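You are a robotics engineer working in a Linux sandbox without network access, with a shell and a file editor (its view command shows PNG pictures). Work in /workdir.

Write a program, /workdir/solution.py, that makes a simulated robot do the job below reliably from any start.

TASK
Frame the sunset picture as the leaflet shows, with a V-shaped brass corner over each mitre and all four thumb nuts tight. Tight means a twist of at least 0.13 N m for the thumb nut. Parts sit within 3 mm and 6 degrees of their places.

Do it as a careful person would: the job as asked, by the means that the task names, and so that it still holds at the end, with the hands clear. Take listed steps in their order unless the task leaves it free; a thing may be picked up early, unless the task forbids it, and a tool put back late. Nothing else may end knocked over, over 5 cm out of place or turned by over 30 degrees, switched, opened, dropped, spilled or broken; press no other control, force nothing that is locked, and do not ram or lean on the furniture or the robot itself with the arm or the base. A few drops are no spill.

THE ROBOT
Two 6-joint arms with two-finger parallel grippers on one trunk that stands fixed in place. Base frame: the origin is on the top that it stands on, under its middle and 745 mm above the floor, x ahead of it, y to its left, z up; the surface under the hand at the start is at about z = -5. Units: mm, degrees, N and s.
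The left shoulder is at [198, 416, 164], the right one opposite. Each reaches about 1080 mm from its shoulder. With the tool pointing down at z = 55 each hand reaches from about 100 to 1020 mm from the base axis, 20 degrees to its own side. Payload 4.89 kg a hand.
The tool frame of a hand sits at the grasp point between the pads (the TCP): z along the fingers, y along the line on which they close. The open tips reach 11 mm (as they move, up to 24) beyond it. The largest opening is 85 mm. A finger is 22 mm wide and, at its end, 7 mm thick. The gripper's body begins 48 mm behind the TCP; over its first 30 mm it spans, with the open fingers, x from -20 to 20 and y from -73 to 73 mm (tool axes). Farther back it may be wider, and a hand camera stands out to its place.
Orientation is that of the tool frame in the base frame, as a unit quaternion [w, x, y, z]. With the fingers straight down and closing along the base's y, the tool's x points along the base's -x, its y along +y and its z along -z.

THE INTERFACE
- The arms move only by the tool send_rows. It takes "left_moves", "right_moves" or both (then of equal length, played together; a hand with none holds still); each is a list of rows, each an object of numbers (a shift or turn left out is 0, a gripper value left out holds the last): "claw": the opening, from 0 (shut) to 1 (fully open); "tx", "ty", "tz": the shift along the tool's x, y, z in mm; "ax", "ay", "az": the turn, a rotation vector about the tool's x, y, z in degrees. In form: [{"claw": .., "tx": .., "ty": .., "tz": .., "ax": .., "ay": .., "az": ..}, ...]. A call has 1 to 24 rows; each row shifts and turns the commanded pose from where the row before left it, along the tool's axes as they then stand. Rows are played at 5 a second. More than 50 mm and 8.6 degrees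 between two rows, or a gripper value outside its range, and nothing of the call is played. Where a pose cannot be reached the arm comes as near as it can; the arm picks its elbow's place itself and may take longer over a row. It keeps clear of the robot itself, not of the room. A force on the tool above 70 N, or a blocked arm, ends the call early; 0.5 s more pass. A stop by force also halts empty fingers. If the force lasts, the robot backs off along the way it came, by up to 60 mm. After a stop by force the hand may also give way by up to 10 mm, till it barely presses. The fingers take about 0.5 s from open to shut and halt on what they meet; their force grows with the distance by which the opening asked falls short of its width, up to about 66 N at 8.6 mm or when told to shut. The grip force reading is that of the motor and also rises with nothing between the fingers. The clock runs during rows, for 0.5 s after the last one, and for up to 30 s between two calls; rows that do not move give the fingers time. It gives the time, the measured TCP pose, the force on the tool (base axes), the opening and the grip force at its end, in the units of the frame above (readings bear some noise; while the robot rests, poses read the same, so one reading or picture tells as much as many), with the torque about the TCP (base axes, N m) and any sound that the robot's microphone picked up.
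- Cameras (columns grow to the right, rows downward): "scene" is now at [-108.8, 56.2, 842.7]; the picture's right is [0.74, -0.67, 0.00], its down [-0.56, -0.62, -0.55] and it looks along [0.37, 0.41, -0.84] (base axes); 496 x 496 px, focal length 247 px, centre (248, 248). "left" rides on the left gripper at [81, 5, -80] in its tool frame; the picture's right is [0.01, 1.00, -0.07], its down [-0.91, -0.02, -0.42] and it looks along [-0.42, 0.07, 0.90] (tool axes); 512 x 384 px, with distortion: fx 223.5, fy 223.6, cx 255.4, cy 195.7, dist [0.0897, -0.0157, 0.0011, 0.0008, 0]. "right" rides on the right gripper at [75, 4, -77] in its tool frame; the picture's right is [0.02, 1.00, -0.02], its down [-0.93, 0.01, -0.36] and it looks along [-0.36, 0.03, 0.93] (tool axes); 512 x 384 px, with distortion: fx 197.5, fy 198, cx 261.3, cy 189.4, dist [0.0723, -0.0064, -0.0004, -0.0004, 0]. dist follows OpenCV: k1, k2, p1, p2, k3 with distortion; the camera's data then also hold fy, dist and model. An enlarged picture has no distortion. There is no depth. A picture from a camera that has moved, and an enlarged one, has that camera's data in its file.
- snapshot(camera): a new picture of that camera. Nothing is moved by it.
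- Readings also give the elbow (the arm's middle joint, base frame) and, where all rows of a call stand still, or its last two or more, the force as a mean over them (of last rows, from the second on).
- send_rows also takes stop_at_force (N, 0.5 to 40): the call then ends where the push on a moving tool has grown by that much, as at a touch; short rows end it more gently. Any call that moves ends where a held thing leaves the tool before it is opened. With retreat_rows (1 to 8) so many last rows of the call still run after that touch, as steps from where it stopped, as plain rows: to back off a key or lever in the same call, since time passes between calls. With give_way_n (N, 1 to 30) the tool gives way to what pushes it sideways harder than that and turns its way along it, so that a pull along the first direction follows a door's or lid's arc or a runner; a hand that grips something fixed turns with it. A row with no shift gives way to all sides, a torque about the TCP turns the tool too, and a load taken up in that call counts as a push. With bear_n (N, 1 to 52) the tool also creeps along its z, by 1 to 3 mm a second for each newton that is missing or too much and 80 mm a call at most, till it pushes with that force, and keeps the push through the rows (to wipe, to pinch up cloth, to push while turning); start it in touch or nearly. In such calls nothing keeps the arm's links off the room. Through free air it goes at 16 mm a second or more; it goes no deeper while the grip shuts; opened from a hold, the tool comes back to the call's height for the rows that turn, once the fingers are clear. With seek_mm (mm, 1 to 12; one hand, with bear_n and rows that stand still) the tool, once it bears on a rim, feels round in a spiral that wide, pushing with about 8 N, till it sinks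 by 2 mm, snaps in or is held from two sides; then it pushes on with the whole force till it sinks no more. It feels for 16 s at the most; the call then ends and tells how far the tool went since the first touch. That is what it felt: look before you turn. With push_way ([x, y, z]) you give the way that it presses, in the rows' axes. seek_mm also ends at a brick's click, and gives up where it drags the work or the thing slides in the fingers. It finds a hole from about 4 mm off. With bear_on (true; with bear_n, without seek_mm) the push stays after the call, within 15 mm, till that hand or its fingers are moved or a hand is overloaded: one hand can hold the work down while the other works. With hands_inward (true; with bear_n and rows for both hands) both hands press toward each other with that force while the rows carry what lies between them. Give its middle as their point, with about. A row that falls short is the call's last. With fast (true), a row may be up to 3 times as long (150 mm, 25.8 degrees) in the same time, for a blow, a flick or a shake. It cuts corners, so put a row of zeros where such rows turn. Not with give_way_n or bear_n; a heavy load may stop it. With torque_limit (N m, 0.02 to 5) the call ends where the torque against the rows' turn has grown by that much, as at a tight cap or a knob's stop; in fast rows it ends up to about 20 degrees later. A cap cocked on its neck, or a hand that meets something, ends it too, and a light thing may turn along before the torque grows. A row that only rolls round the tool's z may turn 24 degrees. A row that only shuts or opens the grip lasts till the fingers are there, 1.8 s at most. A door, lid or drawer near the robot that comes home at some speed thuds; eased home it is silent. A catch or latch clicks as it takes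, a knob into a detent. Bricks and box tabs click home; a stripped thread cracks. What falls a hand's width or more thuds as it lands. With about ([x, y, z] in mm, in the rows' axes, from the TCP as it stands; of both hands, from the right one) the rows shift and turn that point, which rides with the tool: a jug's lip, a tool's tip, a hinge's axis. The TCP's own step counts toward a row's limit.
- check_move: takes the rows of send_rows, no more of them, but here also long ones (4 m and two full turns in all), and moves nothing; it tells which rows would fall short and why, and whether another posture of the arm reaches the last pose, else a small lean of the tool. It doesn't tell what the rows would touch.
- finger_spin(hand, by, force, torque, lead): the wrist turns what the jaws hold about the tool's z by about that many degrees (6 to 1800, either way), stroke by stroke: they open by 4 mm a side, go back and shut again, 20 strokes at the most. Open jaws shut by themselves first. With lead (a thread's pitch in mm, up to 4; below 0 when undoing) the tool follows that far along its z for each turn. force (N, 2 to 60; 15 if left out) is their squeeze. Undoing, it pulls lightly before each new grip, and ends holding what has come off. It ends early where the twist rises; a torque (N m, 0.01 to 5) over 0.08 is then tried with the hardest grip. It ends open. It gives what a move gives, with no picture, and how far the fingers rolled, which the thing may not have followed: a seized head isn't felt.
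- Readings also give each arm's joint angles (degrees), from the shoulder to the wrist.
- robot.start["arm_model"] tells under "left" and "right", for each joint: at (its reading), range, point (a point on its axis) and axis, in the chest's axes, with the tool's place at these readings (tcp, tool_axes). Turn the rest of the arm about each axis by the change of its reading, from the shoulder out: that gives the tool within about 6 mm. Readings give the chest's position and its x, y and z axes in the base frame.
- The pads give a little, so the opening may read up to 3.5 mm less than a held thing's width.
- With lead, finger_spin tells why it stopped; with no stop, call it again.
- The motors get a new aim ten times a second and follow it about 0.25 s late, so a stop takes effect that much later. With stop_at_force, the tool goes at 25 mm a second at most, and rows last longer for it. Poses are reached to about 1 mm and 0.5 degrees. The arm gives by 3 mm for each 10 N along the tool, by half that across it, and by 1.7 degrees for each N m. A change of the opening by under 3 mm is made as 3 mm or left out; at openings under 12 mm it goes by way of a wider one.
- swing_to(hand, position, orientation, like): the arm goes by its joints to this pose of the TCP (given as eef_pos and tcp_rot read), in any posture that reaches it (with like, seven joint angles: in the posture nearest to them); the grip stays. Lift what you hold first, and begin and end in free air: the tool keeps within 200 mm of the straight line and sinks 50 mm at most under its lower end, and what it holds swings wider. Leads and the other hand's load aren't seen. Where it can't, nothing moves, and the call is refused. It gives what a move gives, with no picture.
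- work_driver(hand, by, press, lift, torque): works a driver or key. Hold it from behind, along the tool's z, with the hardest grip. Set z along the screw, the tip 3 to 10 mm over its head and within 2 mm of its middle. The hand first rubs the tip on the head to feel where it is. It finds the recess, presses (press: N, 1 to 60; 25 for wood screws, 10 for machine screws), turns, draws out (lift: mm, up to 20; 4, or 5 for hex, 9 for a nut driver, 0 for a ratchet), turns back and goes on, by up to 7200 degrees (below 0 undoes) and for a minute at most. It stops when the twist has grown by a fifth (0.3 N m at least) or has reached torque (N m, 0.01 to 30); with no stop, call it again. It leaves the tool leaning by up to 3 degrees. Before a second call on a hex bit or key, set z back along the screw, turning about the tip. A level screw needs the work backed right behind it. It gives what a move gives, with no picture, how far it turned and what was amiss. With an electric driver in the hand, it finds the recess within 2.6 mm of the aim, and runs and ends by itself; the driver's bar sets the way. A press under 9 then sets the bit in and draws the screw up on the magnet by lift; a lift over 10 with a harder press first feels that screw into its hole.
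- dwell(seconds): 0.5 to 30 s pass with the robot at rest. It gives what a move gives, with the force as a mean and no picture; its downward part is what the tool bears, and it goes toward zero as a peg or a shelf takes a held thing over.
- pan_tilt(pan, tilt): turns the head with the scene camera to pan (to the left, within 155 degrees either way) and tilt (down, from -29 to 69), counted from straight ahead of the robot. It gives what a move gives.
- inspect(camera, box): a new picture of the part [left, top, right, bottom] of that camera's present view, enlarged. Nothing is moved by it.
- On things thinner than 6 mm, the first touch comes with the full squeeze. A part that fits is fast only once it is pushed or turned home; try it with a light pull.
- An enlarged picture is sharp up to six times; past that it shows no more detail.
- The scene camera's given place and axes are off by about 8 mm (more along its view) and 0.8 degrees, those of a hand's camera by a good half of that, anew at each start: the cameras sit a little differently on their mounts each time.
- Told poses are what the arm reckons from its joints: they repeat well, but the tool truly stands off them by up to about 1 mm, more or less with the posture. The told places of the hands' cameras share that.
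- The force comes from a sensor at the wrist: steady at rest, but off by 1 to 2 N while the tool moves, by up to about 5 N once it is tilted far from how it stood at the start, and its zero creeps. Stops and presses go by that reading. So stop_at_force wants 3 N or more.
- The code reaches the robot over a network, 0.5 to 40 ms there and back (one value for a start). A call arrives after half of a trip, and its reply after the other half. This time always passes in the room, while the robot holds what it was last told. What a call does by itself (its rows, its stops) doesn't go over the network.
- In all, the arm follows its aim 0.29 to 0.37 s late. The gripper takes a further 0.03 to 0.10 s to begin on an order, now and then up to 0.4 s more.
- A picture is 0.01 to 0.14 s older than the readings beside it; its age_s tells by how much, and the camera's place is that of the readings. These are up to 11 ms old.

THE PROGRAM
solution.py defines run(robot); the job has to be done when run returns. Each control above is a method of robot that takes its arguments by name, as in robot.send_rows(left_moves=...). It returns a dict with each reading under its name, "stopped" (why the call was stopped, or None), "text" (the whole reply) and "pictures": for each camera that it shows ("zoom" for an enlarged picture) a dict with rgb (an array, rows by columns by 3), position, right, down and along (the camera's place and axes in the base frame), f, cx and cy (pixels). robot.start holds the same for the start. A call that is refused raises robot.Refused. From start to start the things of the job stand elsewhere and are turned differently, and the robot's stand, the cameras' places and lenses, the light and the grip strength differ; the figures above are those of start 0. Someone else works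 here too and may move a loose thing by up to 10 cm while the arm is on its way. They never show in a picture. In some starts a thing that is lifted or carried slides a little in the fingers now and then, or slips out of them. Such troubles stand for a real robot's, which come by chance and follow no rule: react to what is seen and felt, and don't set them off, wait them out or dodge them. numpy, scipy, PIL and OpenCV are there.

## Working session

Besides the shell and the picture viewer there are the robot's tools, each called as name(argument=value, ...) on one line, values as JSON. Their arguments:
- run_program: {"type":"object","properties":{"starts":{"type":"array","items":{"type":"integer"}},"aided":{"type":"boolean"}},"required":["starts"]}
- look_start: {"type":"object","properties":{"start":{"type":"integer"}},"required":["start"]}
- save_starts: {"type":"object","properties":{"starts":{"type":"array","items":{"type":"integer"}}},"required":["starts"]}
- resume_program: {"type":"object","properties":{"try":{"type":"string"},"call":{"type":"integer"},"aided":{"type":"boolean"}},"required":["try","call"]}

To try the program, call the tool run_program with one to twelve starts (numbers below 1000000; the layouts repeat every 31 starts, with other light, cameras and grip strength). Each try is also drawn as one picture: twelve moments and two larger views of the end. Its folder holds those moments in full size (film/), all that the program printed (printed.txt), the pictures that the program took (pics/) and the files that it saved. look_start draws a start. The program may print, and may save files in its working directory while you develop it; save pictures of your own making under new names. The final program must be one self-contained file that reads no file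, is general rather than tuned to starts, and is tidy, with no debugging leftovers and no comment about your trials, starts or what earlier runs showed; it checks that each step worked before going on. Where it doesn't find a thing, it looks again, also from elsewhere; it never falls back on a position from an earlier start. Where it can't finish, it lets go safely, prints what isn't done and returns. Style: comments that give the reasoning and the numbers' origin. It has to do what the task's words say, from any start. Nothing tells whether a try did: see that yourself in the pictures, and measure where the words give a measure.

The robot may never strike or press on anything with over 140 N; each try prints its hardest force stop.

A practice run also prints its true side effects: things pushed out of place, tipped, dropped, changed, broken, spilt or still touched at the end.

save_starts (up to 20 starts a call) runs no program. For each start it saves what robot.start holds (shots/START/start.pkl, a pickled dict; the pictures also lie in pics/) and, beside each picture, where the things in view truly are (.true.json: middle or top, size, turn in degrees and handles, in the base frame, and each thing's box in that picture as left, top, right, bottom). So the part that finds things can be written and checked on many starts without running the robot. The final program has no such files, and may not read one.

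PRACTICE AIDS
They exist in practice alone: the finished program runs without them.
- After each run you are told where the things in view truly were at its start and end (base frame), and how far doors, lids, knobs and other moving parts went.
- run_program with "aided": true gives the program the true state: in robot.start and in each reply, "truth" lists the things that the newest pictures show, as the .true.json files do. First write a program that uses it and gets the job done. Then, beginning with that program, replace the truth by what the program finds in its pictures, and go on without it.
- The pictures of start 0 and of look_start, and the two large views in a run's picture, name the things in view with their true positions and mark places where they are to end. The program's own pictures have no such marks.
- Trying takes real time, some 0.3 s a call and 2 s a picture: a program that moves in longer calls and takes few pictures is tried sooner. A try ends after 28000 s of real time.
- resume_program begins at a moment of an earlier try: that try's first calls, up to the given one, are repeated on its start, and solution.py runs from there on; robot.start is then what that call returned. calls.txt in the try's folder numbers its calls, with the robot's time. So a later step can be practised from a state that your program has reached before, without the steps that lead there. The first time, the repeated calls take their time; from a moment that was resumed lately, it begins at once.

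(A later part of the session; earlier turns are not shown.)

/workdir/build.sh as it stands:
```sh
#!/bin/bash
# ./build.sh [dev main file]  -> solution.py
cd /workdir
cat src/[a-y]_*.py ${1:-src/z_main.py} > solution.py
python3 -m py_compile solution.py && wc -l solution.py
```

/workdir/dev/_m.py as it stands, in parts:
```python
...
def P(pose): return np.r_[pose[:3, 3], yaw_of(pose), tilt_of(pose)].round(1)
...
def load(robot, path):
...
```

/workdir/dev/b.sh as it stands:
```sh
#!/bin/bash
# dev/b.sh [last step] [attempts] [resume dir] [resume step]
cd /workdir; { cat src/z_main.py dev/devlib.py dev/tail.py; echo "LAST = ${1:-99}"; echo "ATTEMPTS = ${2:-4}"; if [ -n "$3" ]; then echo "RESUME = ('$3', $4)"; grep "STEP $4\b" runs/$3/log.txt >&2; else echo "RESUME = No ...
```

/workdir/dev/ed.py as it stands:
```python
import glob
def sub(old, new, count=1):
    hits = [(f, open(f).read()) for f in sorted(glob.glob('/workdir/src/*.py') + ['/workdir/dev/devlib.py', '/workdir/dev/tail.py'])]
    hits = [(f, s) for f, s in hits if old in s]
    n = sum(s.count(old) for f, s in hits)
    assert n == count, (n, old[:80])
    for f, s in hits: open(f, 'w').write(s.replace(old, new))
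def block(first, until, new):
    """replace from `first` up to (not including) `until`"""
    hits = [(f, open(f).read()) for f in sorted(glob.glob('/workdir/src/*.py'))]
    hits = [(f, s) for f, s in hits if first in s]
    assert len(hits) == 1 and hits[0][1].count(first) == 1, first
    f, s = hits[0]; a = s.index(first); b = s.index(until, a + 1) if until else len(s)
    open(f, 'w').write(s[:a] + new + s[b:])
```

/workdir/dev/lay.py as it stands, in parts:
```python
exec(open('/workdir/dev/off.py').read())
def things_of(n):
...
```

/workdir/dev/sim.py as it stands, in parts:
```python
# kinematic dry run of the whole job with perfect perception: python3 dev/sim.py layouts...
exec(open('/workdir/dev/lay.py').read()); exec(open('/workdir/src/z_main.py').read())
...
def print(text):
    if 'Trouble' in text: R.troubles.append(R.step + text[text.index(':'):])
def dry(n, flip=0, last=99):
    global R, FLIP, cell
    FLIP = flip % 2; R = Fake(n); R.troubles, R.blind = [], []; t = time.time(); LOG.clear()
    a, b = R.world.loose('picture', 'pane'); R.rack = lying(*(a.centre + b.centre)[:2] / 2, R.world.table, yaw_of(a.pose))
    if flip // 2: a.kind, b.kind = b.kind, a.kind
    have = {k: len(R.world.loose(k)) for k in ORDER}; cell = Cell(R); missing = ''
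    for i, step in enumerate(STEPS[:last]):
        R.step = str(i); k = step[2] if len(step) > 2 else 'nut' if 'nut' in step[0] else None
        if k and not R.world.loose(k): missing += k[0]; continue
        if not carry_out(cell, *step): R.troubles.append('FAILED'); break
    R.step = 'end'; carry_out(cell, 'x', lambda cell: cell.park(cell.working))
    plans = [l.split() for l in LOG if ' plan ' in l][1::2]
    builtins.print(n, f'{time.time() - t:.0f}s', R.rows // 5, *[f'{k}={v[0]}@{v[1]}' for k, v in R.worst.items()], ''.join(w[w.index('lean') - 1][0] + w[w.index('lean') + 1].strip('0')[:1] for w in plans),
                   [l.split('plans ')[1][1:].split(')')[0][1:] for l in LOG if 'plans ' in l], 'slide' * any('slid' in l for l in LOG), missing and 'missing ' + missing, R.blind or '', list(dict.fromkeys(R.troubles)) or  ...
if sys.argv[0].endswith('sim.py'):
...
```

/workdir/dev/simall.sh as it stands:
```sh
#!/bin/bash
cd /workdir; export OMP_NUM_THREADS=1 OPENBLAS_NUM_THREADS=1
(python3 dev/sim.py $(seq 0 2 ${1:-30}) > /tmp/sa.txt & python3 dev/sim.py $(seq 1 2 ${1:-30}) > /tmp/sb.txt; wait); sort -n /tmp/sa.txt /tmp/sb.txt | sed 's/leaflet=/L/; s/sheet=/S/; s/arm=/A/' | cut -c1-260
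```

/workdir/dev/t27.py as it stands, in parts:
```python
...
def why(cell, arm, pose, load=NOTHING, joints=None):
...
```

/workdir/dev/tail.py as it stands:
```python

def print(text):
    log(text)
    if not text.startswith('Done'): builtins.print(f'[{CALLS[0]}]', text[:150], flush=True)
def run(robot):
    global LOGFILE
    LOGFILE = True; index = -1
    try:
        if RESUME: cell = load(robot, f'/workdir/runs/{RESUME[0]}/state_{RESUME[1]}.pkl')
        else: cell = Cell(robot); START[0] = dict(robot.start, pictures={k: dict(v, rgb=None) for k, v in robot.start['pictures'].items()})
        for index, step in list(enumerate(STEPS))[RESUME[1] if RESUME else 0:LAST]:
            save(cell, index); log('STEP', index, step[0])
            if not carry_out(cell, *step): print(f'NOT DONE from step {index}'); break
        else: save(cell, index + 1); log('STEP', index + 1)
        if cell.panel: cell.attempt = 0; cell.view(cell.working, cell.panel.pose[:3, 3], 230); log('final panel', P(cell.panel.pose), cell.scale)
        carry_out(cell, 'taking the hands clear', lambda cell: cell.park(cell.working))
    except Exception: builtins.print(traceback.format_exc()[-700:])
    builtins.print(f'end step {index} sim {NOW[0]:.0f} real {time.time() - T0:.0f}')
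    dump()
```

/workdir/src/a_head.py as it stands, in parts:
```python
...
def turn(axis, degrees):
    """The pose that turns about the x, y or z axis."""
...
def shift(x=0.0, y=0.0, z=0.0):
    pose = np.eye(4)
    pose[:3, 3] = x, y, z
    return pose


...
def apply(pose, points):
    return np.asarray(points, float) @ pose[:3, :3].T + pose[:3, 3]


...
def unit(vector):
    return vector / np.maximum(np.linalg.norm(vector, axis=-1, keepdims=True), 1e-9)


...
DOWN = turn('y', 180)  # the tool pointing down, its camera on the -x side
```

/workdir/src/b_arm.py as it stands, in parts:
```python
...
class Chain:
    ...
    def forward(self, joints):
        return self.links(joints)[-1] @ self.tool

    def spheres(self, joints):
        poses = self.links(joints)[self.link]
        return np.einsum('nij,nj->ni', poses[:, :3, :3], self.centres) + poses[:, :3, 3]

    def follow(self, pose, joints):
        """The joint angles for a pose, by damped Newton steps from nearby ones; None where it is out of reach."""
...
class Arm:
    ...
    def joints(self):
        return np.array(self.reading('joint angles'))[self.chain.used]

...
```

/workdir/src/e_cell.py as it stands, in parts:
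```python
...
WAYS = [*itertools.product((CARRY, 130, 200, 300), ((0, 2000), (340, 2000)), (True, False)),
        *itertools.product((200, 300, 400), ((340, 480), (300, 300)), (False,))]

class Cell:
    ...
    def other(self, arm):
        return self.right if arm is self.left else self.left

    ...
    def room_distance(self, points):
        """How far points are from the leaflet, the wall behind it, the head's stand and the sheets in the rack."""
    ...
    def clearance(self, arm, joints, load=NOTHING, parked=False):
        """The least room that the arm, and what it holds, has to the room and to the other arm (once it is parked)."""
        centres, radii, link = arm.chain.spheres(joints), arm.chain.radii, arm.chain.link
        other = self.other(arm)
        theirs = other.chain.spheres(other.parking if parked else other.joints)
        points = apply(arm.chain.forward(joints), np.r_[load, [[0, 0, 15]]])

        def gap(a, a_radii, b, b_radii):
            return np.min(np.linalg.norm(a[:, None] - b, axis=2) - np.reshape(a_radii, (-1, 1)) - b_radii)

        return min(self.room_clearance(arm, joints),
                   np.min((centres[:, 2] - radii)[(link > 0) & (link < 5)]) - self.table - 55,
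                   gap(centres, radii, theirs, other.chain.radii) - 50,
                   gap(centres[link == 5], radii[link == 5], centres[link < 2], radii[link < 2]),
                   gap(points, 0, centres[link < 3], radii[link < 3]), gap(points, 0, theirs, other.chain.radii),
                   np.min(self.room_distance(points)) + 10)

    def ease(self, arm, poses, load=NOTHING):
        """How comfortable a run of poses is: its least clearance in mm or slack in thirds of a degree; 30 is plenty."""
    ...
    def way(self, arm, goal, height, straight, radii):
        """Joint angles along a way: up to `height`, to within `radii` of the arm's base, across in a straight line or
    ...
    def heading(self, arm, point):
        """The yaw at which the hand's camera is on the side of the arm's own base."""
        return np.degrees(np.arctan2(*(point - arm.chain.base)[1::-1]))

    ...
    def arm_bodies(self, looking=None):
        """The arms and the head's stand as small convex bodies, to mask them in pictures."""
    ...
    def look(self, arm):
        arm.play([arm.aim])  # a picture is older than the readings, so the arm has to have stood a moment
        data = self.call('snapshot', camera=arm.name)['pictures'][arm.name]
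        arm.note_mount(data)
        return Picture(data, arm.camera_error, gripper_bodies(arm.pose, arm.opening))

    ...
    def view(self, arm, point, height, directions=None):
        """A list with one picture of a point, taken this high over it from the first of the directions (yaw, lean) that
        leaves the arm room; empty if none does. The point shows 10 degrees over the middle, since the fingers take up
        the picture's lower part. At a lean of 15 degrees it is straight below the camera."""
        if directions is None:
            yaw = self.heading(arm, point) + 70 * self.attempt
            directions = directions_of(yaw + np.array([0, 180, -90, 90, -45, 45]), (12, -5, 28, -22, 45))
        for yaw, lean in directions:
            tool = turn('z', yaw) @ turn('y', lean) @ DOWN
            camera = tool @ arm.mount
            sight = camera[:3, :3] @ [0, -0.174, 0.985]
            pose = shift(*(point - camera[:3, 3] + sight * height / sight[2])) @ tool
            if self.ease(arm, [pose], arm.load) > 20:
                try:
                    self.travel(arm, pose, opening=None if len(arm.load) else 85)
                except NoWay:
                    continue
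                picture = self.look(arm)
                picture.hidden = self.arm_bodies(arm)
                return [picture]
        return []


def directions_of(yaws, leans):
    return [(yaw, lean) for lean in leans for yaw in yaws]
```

```bash
cd /workdir && cat > dev/t29.py <<'E'
exec(open('/workdir/dev/off.py').read()); import re
out, start = pickle.load(open('runs/033_start72/check.pkl', 'rb'))
class R: pass
R.start = start; cell = Cell(R); c, o = cell.left.chain, cell.right.chain
for d in out:
    m = re.search(r'\(row (\d+): ([^;]*); short by ([\d.]+)', d['text'])
    i = int(m[1]) - 1 if m else 23; p = d['poses'][i]
    if m and i: p = shift(*float(m[3]) * unit(d['poses'][i - 1][:3, 3] - p[:3, 3])) @ p
    j = c.follow(d['poses'][0], d['joints']); j = j if j is None else c.follow(p, j)
    if j is None: continue
    S, T = c.spheres(j), o.spheres(d['other']); G = np.linalg.norm(S[:, None] - T, axis=2) - c.radii[:, None] - o.radii; a, b = np.unravel_index(G.argmin(), G.shape)
    pole = cell.room_distance(S) - c.radii
    print(i, m and m[2][-9:], p[:3, 3].round().astype(int), 'arm', round(G.min()), c.link[a], c.radii[a], o.link[b], o.radii[b], 'pole', round(pole.min()), c.link[pole.argmin()], end=' | ' if out.index(d) % 2 == 0 else '\n') if 0 else print(i, m and m[2][-4:], *p[:3, 3].round().astype(int), 'A', round(G.min()), f'{c.link[a]}/{c.radii[a]}', f'{o.link[b]}/{o.radii[b]}', 'P', round(pole.min()), c.link[pole.argmin()], end=' | ')
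E
python3 dev/t29.py
```

```text
16  arm 238 -389 38 A 1 5/24 0/62 P 20 2 | 17  arm 197 -324 38 A 1 5/24 0/66 P 30 2 | 19 body 134 -291 38 A 15 5/24 0/66 P 36 2 | 19 body 73 -274 38 A 12 5/22 0/66 P 45 2 | 1 body 39 -96 38 A 187 5/22 0/66 P -18 3 | 20  arm 199 -395 38 A 4 5/42 1/52 P 4 2 | 20  arm 172 -342 38 A 28 5/42 0/66 P 17 2 | 18 body 138 -285 38 A 35 5/22 0/66 P 40 2 | 18 body 74 -255 38 A 30 5/22 0/66 P 56 2 | 1 body 51 -96 38 A 187 5/22 0/66 P -8 3 | 13  arm 270 -383 150 A -4 5/42 1/52 P 36 2 | 18  arm 189 -330 150 A 26 5/22 0/66 P 44 2 | 19  arm 135 -290 150 A 13 5/22 0/66 P 68 2 | 20  arm 72 -282 150 A 9 5/22 0/66 P 78 2 | 2 body 3 -97 150 A 184 5/24 0/66 P -25 4 | 19  arm 208 -394 150 A 5 5/42 1/52 P 38 2 | 23  arm 145 -360 150 A 8 5/24 0/66 P 39 2 | 22  arm 120 -316 150 A 18 5/22 0/66 P 62 2 | 20  arm 72 -281 150 A 15 5/22 0/66 P 84 2 | 20  arm 35 -280 150 A 9 5/22 0/66 P 88 2 | 9 der) 315 -375 30 A 107 5/42 1/52 P 56 2 | 10 der) 264 -277 30 A 116 5/22 0/66 P 71 2 | 5 der) 210 -160 30 A 169 5/24 0/66 P 97 4 | 1 der) 174 -97 30 A 204 5/24 0/66 P 68 3 | 1 der) 175 -99 30 A 203 5/24 0/66 P 68 4 | 1  arm 309 -234 250 A 1 5/42 2/58 P 97 2 | 1  arm 325 -224 250 A 6 5/42 2/58 P 102 2 | 23 None 110 -333 250 A 32 5/22 0/66 P 31 2 | 1 body 102 -92 250 A 208 5/22 0/66 P -25 3 | 1 body 102 -97 250 A 203 5/22 0/66 P -23 3 | 2  arm 379 -364 250 A 27 5/42 2/58 P 80 2 | 6  arm 294 -256 250 A 21 5/42 2/58 P 99 2 | 15  arm 156 -254 250 A -6 5/42 2/58 P 111 2 | 23 None 69 -320 250 A 25 5/42 2/42 P 64 2 | 23 None 43 -322 250 A 40 5/42 2/42 P 65 2 | 19  arm 209 -394 60 A 0 5/42 1/52 P 9 2 | 19  arm 180 -336 60 A 13 5/22 0/66 P 26 2 | 21  arm 124 -308 60 A 10 5/22 0/66 P 33 2 | 21  arm 72 -288 60 A 26 5/42 0/66 P 45 2 | 1 body 44 -96 60 A 217 5/42 0/66 P -24 5 | 20  arm 198 -396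 30 A 7 5/42 1/52 P 3 2 | 20  arm 172 -342 30 A 29 5/42 0/66 P 15 2 | 19 body 136 -288 30 A 32 5/22 0/66 P 36 2 | 19 body 73 -272 30 A 15 5/22 0/66 P 43 2 | 1 body 41 -96 30 A 188 5/22 0/66 P -16 3 | 17  arm 232 -390 60 A 18 5/24 0/62 P 46 2 | 19  arm 184 -333 60 A 4 5/24 0/66 P 52 2 | 20  arm 132 -296 60 A -3 5/24 0/66 P 63 2 | 21  arm 72 -287 60 A -6 5/24 0/66 P 65 2 | 20 body 36 -287 60 A 6 5/24 0/66 P 65 2 | 2  arm 379 -364 250 A 27 5/42 2/58 P 80 2 | 6  arm 294 -256 250 A 21 5/42 2/58 P 99 2 | 15  arm 155 -255 250 A -7 5/42 2/58 P 111 2 | 23 None 69 -320 250 A 25 5/42 2/42 P 64 2 | 23 None 43 -322 250 A 40 5/42 2/42 P 65 2 | 16  arm 235 -389 250 A -12 5/24 1/52 P 82 2 | 23 None 142 -363 250 A 12 5/42 2/58 P 93 2 | 23 None 110 -333 250 A 41 5/42 2/58 P 116 2 | 23 None 69 -320 250 A 68 5/42 2/58 P 118 4 | 23 None 43 -322 250 A 66 5/22 0/66 P 101 3 | 17  arm 230 -390 60 A 16 5/24 0/62 P 42 2 | 19  arm 180 -336 60 A 4 5/24 0/66 P 50 2 | 20  arm 131 -298 60 A -5 5/24 0/66 P 63 2 | 20  arm 72 -280 60 A -5 5/24 0/66 P 70 2 | 4 body 7 -119 60 A 164 5/24 0/66 P -18 4 | 2  arm 379 -364 250 A 27 5/42 2/58 P 80 2 | 6  arm 294 -256 250 A 21 5/42 2/58 P 99 2 | 15  arm 156 -253 250 A -6 5/42 2/58 P 112 2 | 23 None 69 -320 250 A 25 5/42 2/42 P 64 2 | 23 None 43 -322 250 A 40 5/42 2/42 P 65 2 | 
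```

```bash
cd /workdir && python3 - <<'E'
exec(open('dev/ed.py').read())
sub("gap(centres, radii, theirs, other.chain.radii) - 50,", "gap(centres, radii + margins, theirs, other.chain.radii),")
sub('''        points = apply(arm.chain.forward(joints), np.r_[load, [[0, 0, 15]]])
''','''        points = apply(arm.chain.forward(joints), np.r_[load, [[0, 0, 15]]])
        margins = np.where(link < 5, 50, 0.7 * radii)  # any nearer, and check_move has the two arms meet
''')
s=open('dev/sim.py').read()
s=s.replace("[l.split('plans ')[1][1:].split(')')[0][1:] for l in LOG if 'plans ' in l], ","[l.split('plans ')[1][2:].split(',')[0] for l in LOG if 'plans ' in l], ")
open('dev/sim.py','w').write(s)
E
dev/simall.sh | tr -d "'" | cut -c1-170
```

```text
0 60s 417 L45@15 S180@3 A140@0 lllll1l1llllllll1 [16, 16] slide   
1 13s 435 L32@15 S50@0 A53@12 lllllll3l1llllll [17, 17]    
2 11s 431 L27@1 S75@3 A58@12 llllllllllllll [16, 17]    
3 15s 452 L32@end S101@3 A39@18 lllllllllllllr1 [17, 17]    
4 13s 444 L49@17 S62@1 A40@14 l1llllll1lllllll [17, 17]    
5 15s 427 L42@15 S90@4 A45@6 l1llllll3lllllll [17, 17]    
6 29s 390 L58@14 S130@4 A11@15 lllrrl1rrrrl [15, 15] slide  [7r, 7r, 7r] [15: the right arm finds no clear way to [-105. -706.  430.]., FAILED]
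7 13s 459 L32@16 S77@4 A65@11 lllllll1llrrrrr [17, 17]    
8 14s 504 L19@11 S103@4 A26@18 llrrrrlllrrrrr [16, 16]   [6r] 
9 11s 469 L38@17 S98@3 A72@9 lllllllllllllr [17, 17]    
10 15s 474 L26@end S19@0 A25@8 lllll1ll1l1rrrrrr [16, 17]    
11 19s 445 L32@14 S167@4 A175@0 lll1lll1llllllll1 [17, 17] slide   
12 2s 43 L104@0 S230@0 A185@0  [, ]    [1: the picture cannot be brought to the panel., FAILED]
13 e, pane); R.rack = lying(*(a.centre + b.centre)[:2] / 2, R.world.table, yaw_of(a.pose))     ^^^^ ValueError: not enough values to unpack (expected 2, got 1) 
14 e, pane); R.rack = lying(*(a.centre + b.centre)[:2] / 2, R.world.table, yaw_of(a.pose))     ^^^^ ValueError: not enough values to unpack (expected 2, got 1) 
15 13s 430 L23@6 S100@4 A55@14 lllllllllrrrr [17, 17]  missing n  
16 11s 346 L22@4 S89@1 A39@11 llllll3l1rrr [17, 17]  missing cnnn  
17 10s 381 L11@0 S114@4 A46@11 l1lllllllllll [17, 17]  missing nn  
18 11s 405 L38@17 S83@3 A67@0 lllllll1lrrrr [17, 17]  missing cn  
19 11s 373 L45@16 S72@0 A59@11 l1lllllllllll [17, 17]  missing nn  
20 10s 379 L34@17 S88@4 A52@11 lllllllllllll [17, 17]  missing n  
21 13s 416 L22@14 S89@4 A52@6 llrrllllllll [17, 17] slide missing nn [6r, 6r] 
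22 11s 452 L23@14 S27@0 A64@11 ll1llllllrrrrr [11, 16]  missing n  
23 e, pane); R.rack = lying(*(a.centre + b.centre)[:2] / 2, R.world.table, yaw_of(a.pose))     ^^^^ ValueError: not enough values to unpack (expected 2, got 0) 
24 e, pane); R.rack = lying(*(a.centre + b.centre)[:2] / 2, R.world.table, yaw_of(a.pose))     ^^^^ ValueError: not enough values to unpack (expected 2, got 0) 
25 e, pane); R.rack = lying(*(a.centre + b.centre)[:2] / 2, R.world.table, yaw_of(a.pose))     ^^^^ ValueError: not enough values to unpack (expected 2, got 1) 
26 13s 418 L42@16 S115@4 A21@11 lllllllllrrrr [17, 17]  missing n  
27 11s 392 L22@16 S67@4 A52@13 lllllllllllll [17, 17]  missing n  
28 14s 467 L15@16 S106@4 A41@14 llllrrlllrrrr [16, 16]  missing n [8r] 
29 11s 401 L49@16 S92@3 A84@0 llrrrrr1rrrrr [17, 17]  missing cn  
30 e, pane); R.rack = lying(*(a.centre + b.centre)[:2] / 2, R.world.table, yaw_of(a.pose))     ^^^^ ValueError: not enough values to unpack (expected 2, got 1) 
```

```bash
cd /workdir && python3 - <<'E'
exec(open('dev/ed.py').read())
sub("gap(centres, radii + margins, theirs, other.chain.radii),", "max(gap(centres, radii + 50, theirs, other.chain.radii), gap(centres, radii + least, theirs, other.chain.radii) / 4),")
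sub("margins = np.where(link < 5, 50, 0.7 * radii)  # any nearer, and check_move has the two arms meet", "least = np.where(link < 5, 50, 0.7 * radii)  # check_move has the arms meet at these gaps; 50 is safe for all")
E
export OMP_NUM_THREADS=1 OPENBLAS_NUM_THREADS=1; (python3 dev/sim.py 6 26 & python3 dev/sim.py 10 8 3 21; wait) | tr -d "'" | cut -c1-200
```

```text
10 17s 539 leaflet=26@end sheet=19@0 arm=18@8 lllllll1rrl1l1lllr [16, 17]   [11l, 14l] [11: the corner is not where it seemed to be., 14: the corner is not where it seemed to be.]
8 23s 515 leaflet=31@17 sheet=103@4 arm=59@10 llrrrrlllrrrrr [16, 16] slide  [6r] 
6 40s 496 leaflet=28@18 sheet=130@4 arm=53@15 lllrrl1rrrrllll1 [15, 15] slide  [7r, 7r, 7r] [18: the right arm finds no clear way to [223. 314.  92.]., FAILED]
26 14s 418 leaflet=42@16 sheet=115@4 arm=21@11 llllllllrrrrr [17, 17]  missing n  
3 17s 417 leaflet=32@4 sheet=101@3 arm=81@11 llllllllllllll3 [17, 17]    
21 12s 418 leaflet=22@14 sheet=89@4 arm=74@6 llrrllllllll [17, 17] slide missing nn [6r, 6r] 
```

```bash
cd /workdir && cat > dev/t28.py <<'E'
__name__ = 'x'; exec(open('/workdir/dev/t27.py').read()); pr = builtins.print
_travel = Cell.travel; once = []
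def travel(self, arm, goal, opening=None):
    try: return _travel(self, arm, goal, opening)
    except NoWay:
        if R.step == '18' and not once:
            once.append(1); pr(why(self, arm, goal), arm.joints.round())
            for h, r, st in WAYS:
                path = self.way(arm, goal, h, st, r)
                if path: j = min(path, key=lambda j: self.clearance(arm, j)); pr(h, r, st, P(arm.chain.forward(j)), why(self, arm, arm.chain.forward(j))[1])
        raise
Cell.travel = travel
dry(6, 0, 19); arm = cell.right; point = np.array([264, 324, 10.])
for yaw, lean in directions_of(cell.heading(arm, point) + np.array([0, 180, -90, 90]), (12, -22, 45)):
    tool = turn('z', yaw) @ turn('y', lean) @ DOWN; camera = tool @ arm.mount; sight = camera[:3, :3] @ [0, -0.174, 0.985]
    pose = shift(*(point - camera[:3, 3] + sight * 230 / sight[2])) @ tool; pr(round(yaw), lean, round(cell.ease(arm, [pose])), why(cell, arm, pose)[1], end=' | ')
E
python3 dev/t28.py | cut -c1-700
```

```text
([67, 41, 72, 113, 90, -24], {}) [-144.  -24.   96.   72.   90.  -24.]
68.0 (0, 2000) False [ 692.7 -272.2  250.7 -154.8    0. ] {'leaf': -9, 'room': -9}
68.0 (340, 2000) False [ 696.3 -302.3  254.3 -157.8    0. ] {'leaf': -11, 'room': -11}
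130 (0, 2000) False [ 679.  -224.1  281.3 -150.4    0. ] {'leaf': 0, 'room': 0}
130 (340, 2000) False [ 686.  -269.7  286.8 -154.8    0. ] {'leaf': -2, 'room': -2}
200 (0, 2000) False [222.6 313.8 221.5 -88.8   0. ] {'other': -77}
200 (340, 2000) False [222.6 313.8 221.5 -88.8   0. ] {'other': -77}
300 (0, 2000) False [222.6 313.8 321.5 -88.8   0. ] {'other': -126}
300 (340, 2000) False [222.6 313.8 321.5 -88.8   0. ] {'other': -126}
200 (340, 480) False [222.6 313.8 221.5 -88.8   0. ] {'other': -77}
200 (300, 300) False [222.6 313.8 221.5 -88.8   0. ] {'other': -77}
300 (340, 480) False [222.6 313.8 321.5 -88.8   0. ] {'other': -126}
300 (300, 300) False [222.6 313.8 321.5 -88.8   0. ] {'other': -126}
6 40s 496 leaflet=28@18 sheet=130@4 arm=53@15 lllrrl1rrrrllll1 ['15', '15'] slide  ['7r', '7r', '7r'] ['18: the right arm finds no clear way to [223. 314.  92.].', 'FAILED']
75 12 -99 {'slack': -9, 'other': -50} | 255 12 1 {'slack': 1} | -15 12 30 {} | 165 12 -7 {'other': -30} | 75 -22 30 {} | 255 -22 -99 o | -15 -22 -2 {'other': -42} | 165 -22 30 {} | 75 45 -99 o | 255 45 2 {'slack': 2} | -15 45 30 {} | 165 45 -45 {'room': -45, 'other': -135} | 
```

```bash
cd /workdir && python3 - <<'E'
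exec(open('dev/ed.py').read())
sub("*itertools.product((200, 300, 400), ((340, 480), (300, 300)), (False,))]", "*itertools.product((100, 200, 300, 400), ((340, 600), (340, 480), (300, 300)), (False,))]")
block('''        for yaw, lean in directions:
            tool =''', '''def directions_of''', '''        for room, (yaw, lean) in itertools.product((20, 4), directions):
            tool = turn('z', yaw) @ turn('y', lean) @ DOWN
            camera = tool @ arm.mount
            sight = camera[:3, :3] @ [0, -0.174, 0.985]
            pose = shift(*(point - camera[:3, 3] + sight * height / sight[2])) @ tool
            if self.ease(arm, [pose], arm.load) > room:
                try:
                    self.travel(arm, pose, opening=None if len(arm.load) else 85)
                except NoWay:
                    continue
                picture = self.look(arm)
                picture.hidden = self.arm_bodies(arm)
                return [picture]
        return []


''')
E
export OMP_NUM_THREADS=1 OPENBLAS_NUM_THREADS=1; (python3 dev/sim.py 6 28 & python3 dev/sim.py 10 8 21; wait) | tr -d "'" | cut -c1-200
```

```text
10 16s 488 leaflet=26@end sheet=19@0 arm=18@8 lllllll1l1rrrrrr [16, 17]    
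8 22s 520 leaflet=31@17 sheet=103@4 arm=59@18 llrrrrlllrrrrr [16, 16] slide   
6 39s 528 leaflet=28@18 sheet=130@4 arm=56@18 lllrrl1rrrrllll1 [15, 15] slide  [7r, 7r, 7r] 
21 12s 426 leaflet=22@14 sheet=89@4 arm=73@6 llrrllllllll [17, 17] slide missing nn [6r] 
28 24s 486 leaflet=15@16 sheet=106@4 arm=55@11 llllrrlllrrrr [16, 16] slide missing n  
```

```bash
cd /workdir && cat dev/slips.py | cut -c1-220; python3 dev/slips.py 031 2>&1 | cut -c1-230 | head -40; cat dev/ev.py | cut -c1-200
```

```text
import pickle, glob, sys, numpy as np
for run in sorted(glob.glob(f'/workdir/runs/{sys.argv[1]}*')):
    try: T = pickle.load(open(run + '/trace.pkl', 'rb'))
    except Exception: continue
    L = open(run + '/log.txt').read().split('\n'); g = None
    for l in L:
        if not l.startswith('['): continue
        c = int(l[1:].split()[0]); w = l.split('] ', 1)[1]
        if w.startswith('grip '): g = (c, w)
        if g and ('Trouble' in w) and any(k in w for k in ('left the tool', 'slipped', 'shifted', 'foot of')):
            rows = [t for t in T if g[0] <= t['call'] <= c and t['name'] == 'send_rows']; h = 'left' if 'left_moves' in rows[0]['args'] else 'right'
            print(run.split('/')[-1], g, w[-60:]); print('    ', [(t['call'], round(t['time'] - rows[0]['time'], 1), int(np.linalg.norm(np.subtract(t[h + '_eef_pos'], rows[0][h + '_eef_pos'])[:2])), int(t[h + '_eef_pos']
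031_start102 (61, 'grip picture 2.9 2.86') ble with the picture: the foot of the picture met something.
     [(62, 1.7, 0, 40, 2.9, 82), (63, 8.0, 172, 195, 2.9, 81), (64, 13.4, 389, 193, 2.9, 82), (65, 15.7, 415, 50, 2.9, 82)]
031_start102 (215, 'grip long rail 24.8 24.81') g left the tool; the commanded pose is now the measured one.
     [(216, 1.7, 0, 39, 24.8, 87), (217, 3.0, 65, 68, 0.0, 63)]
031_start102 (229, 'grip long rail 24.8 24.81') g left the tool; the commanded pose is now the measured one.
     [(230, 1.7, 0, 40, 24.8, 87), (231, 3.1, 19, 68, 0.0, 65)]
031_start109 (401, 'grip corner 16.7 16.36') g left the tool; the commanded pose is now the measured one.
     [(402, 1.7, 0, 39, 16.7, 0), (403, 2.2, 0, 40, 0.0, 76)]
031_start96 (322, 'grip corner 17.6 16.93') g left the tool; the commanded pose is now the measured one.
     [(323, 1.7, 0, 39, 17.6, 74), (324, 5.2, 159, 75, 0.0, 59)]
# python3 dev/ev.py 031 : final errors of each part against its seat, from the newest truth that shows it
__name__ = 'x'
exec(open('/workdir/dev/off.py').read())
for run in sorted(glob.glob(f'/workdir/runs/{sys.argv[1]}*')):
    if not os.path.exists(run + '/trace.pkl'): print(run, 'no trace'); continue
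    T = pickle.load(open(run + '/trace.pkl', 'rb')); L = open(run + '/log.txt').read().split('\n')
    shots = [t for t in T if t.get('truth') and t['name'] == 'snapshot']
    if not shots: print(run, 'unaided'); continue
    things = shots[-1]['truth']; panel = [t for t in things if 'panel' in t['name']]
    if not panel: print(run, 'no panel'); continue
    s = panel[0]['size'][0] / 238; base = truth_pose(panel[0], s); out = []; good = 0
    for t in things:
        k = NAMES.get(t['name'])
        if k in ORDER:
            rel = inverse(base) @ truth_pose(t, s)
            d, a = min((apart(seat, rel) for turns in seats_of(k, s) for seat in turns), key=lambda x: x[0] + x[1] / 2)
            if d < 2.5 and (a < 4 or k == 'nut') and t['tilt'] % 180 < 3: good += 1
            else: out.append(f"{k} {d:.0f}/{a:.0f}/{t['tilt']}")
    print(os.path.basename(run), 'layout', int(run.split('start')[1]) % 31, 'good', good, 'off', out[:4], 'troubles', sum('Trouble' in l for l in L), 'sim', T[-1].get('time'))
```

```bash
cd /workdir && dev/b.sh 99 3
```

```text
2142 solution.py
```

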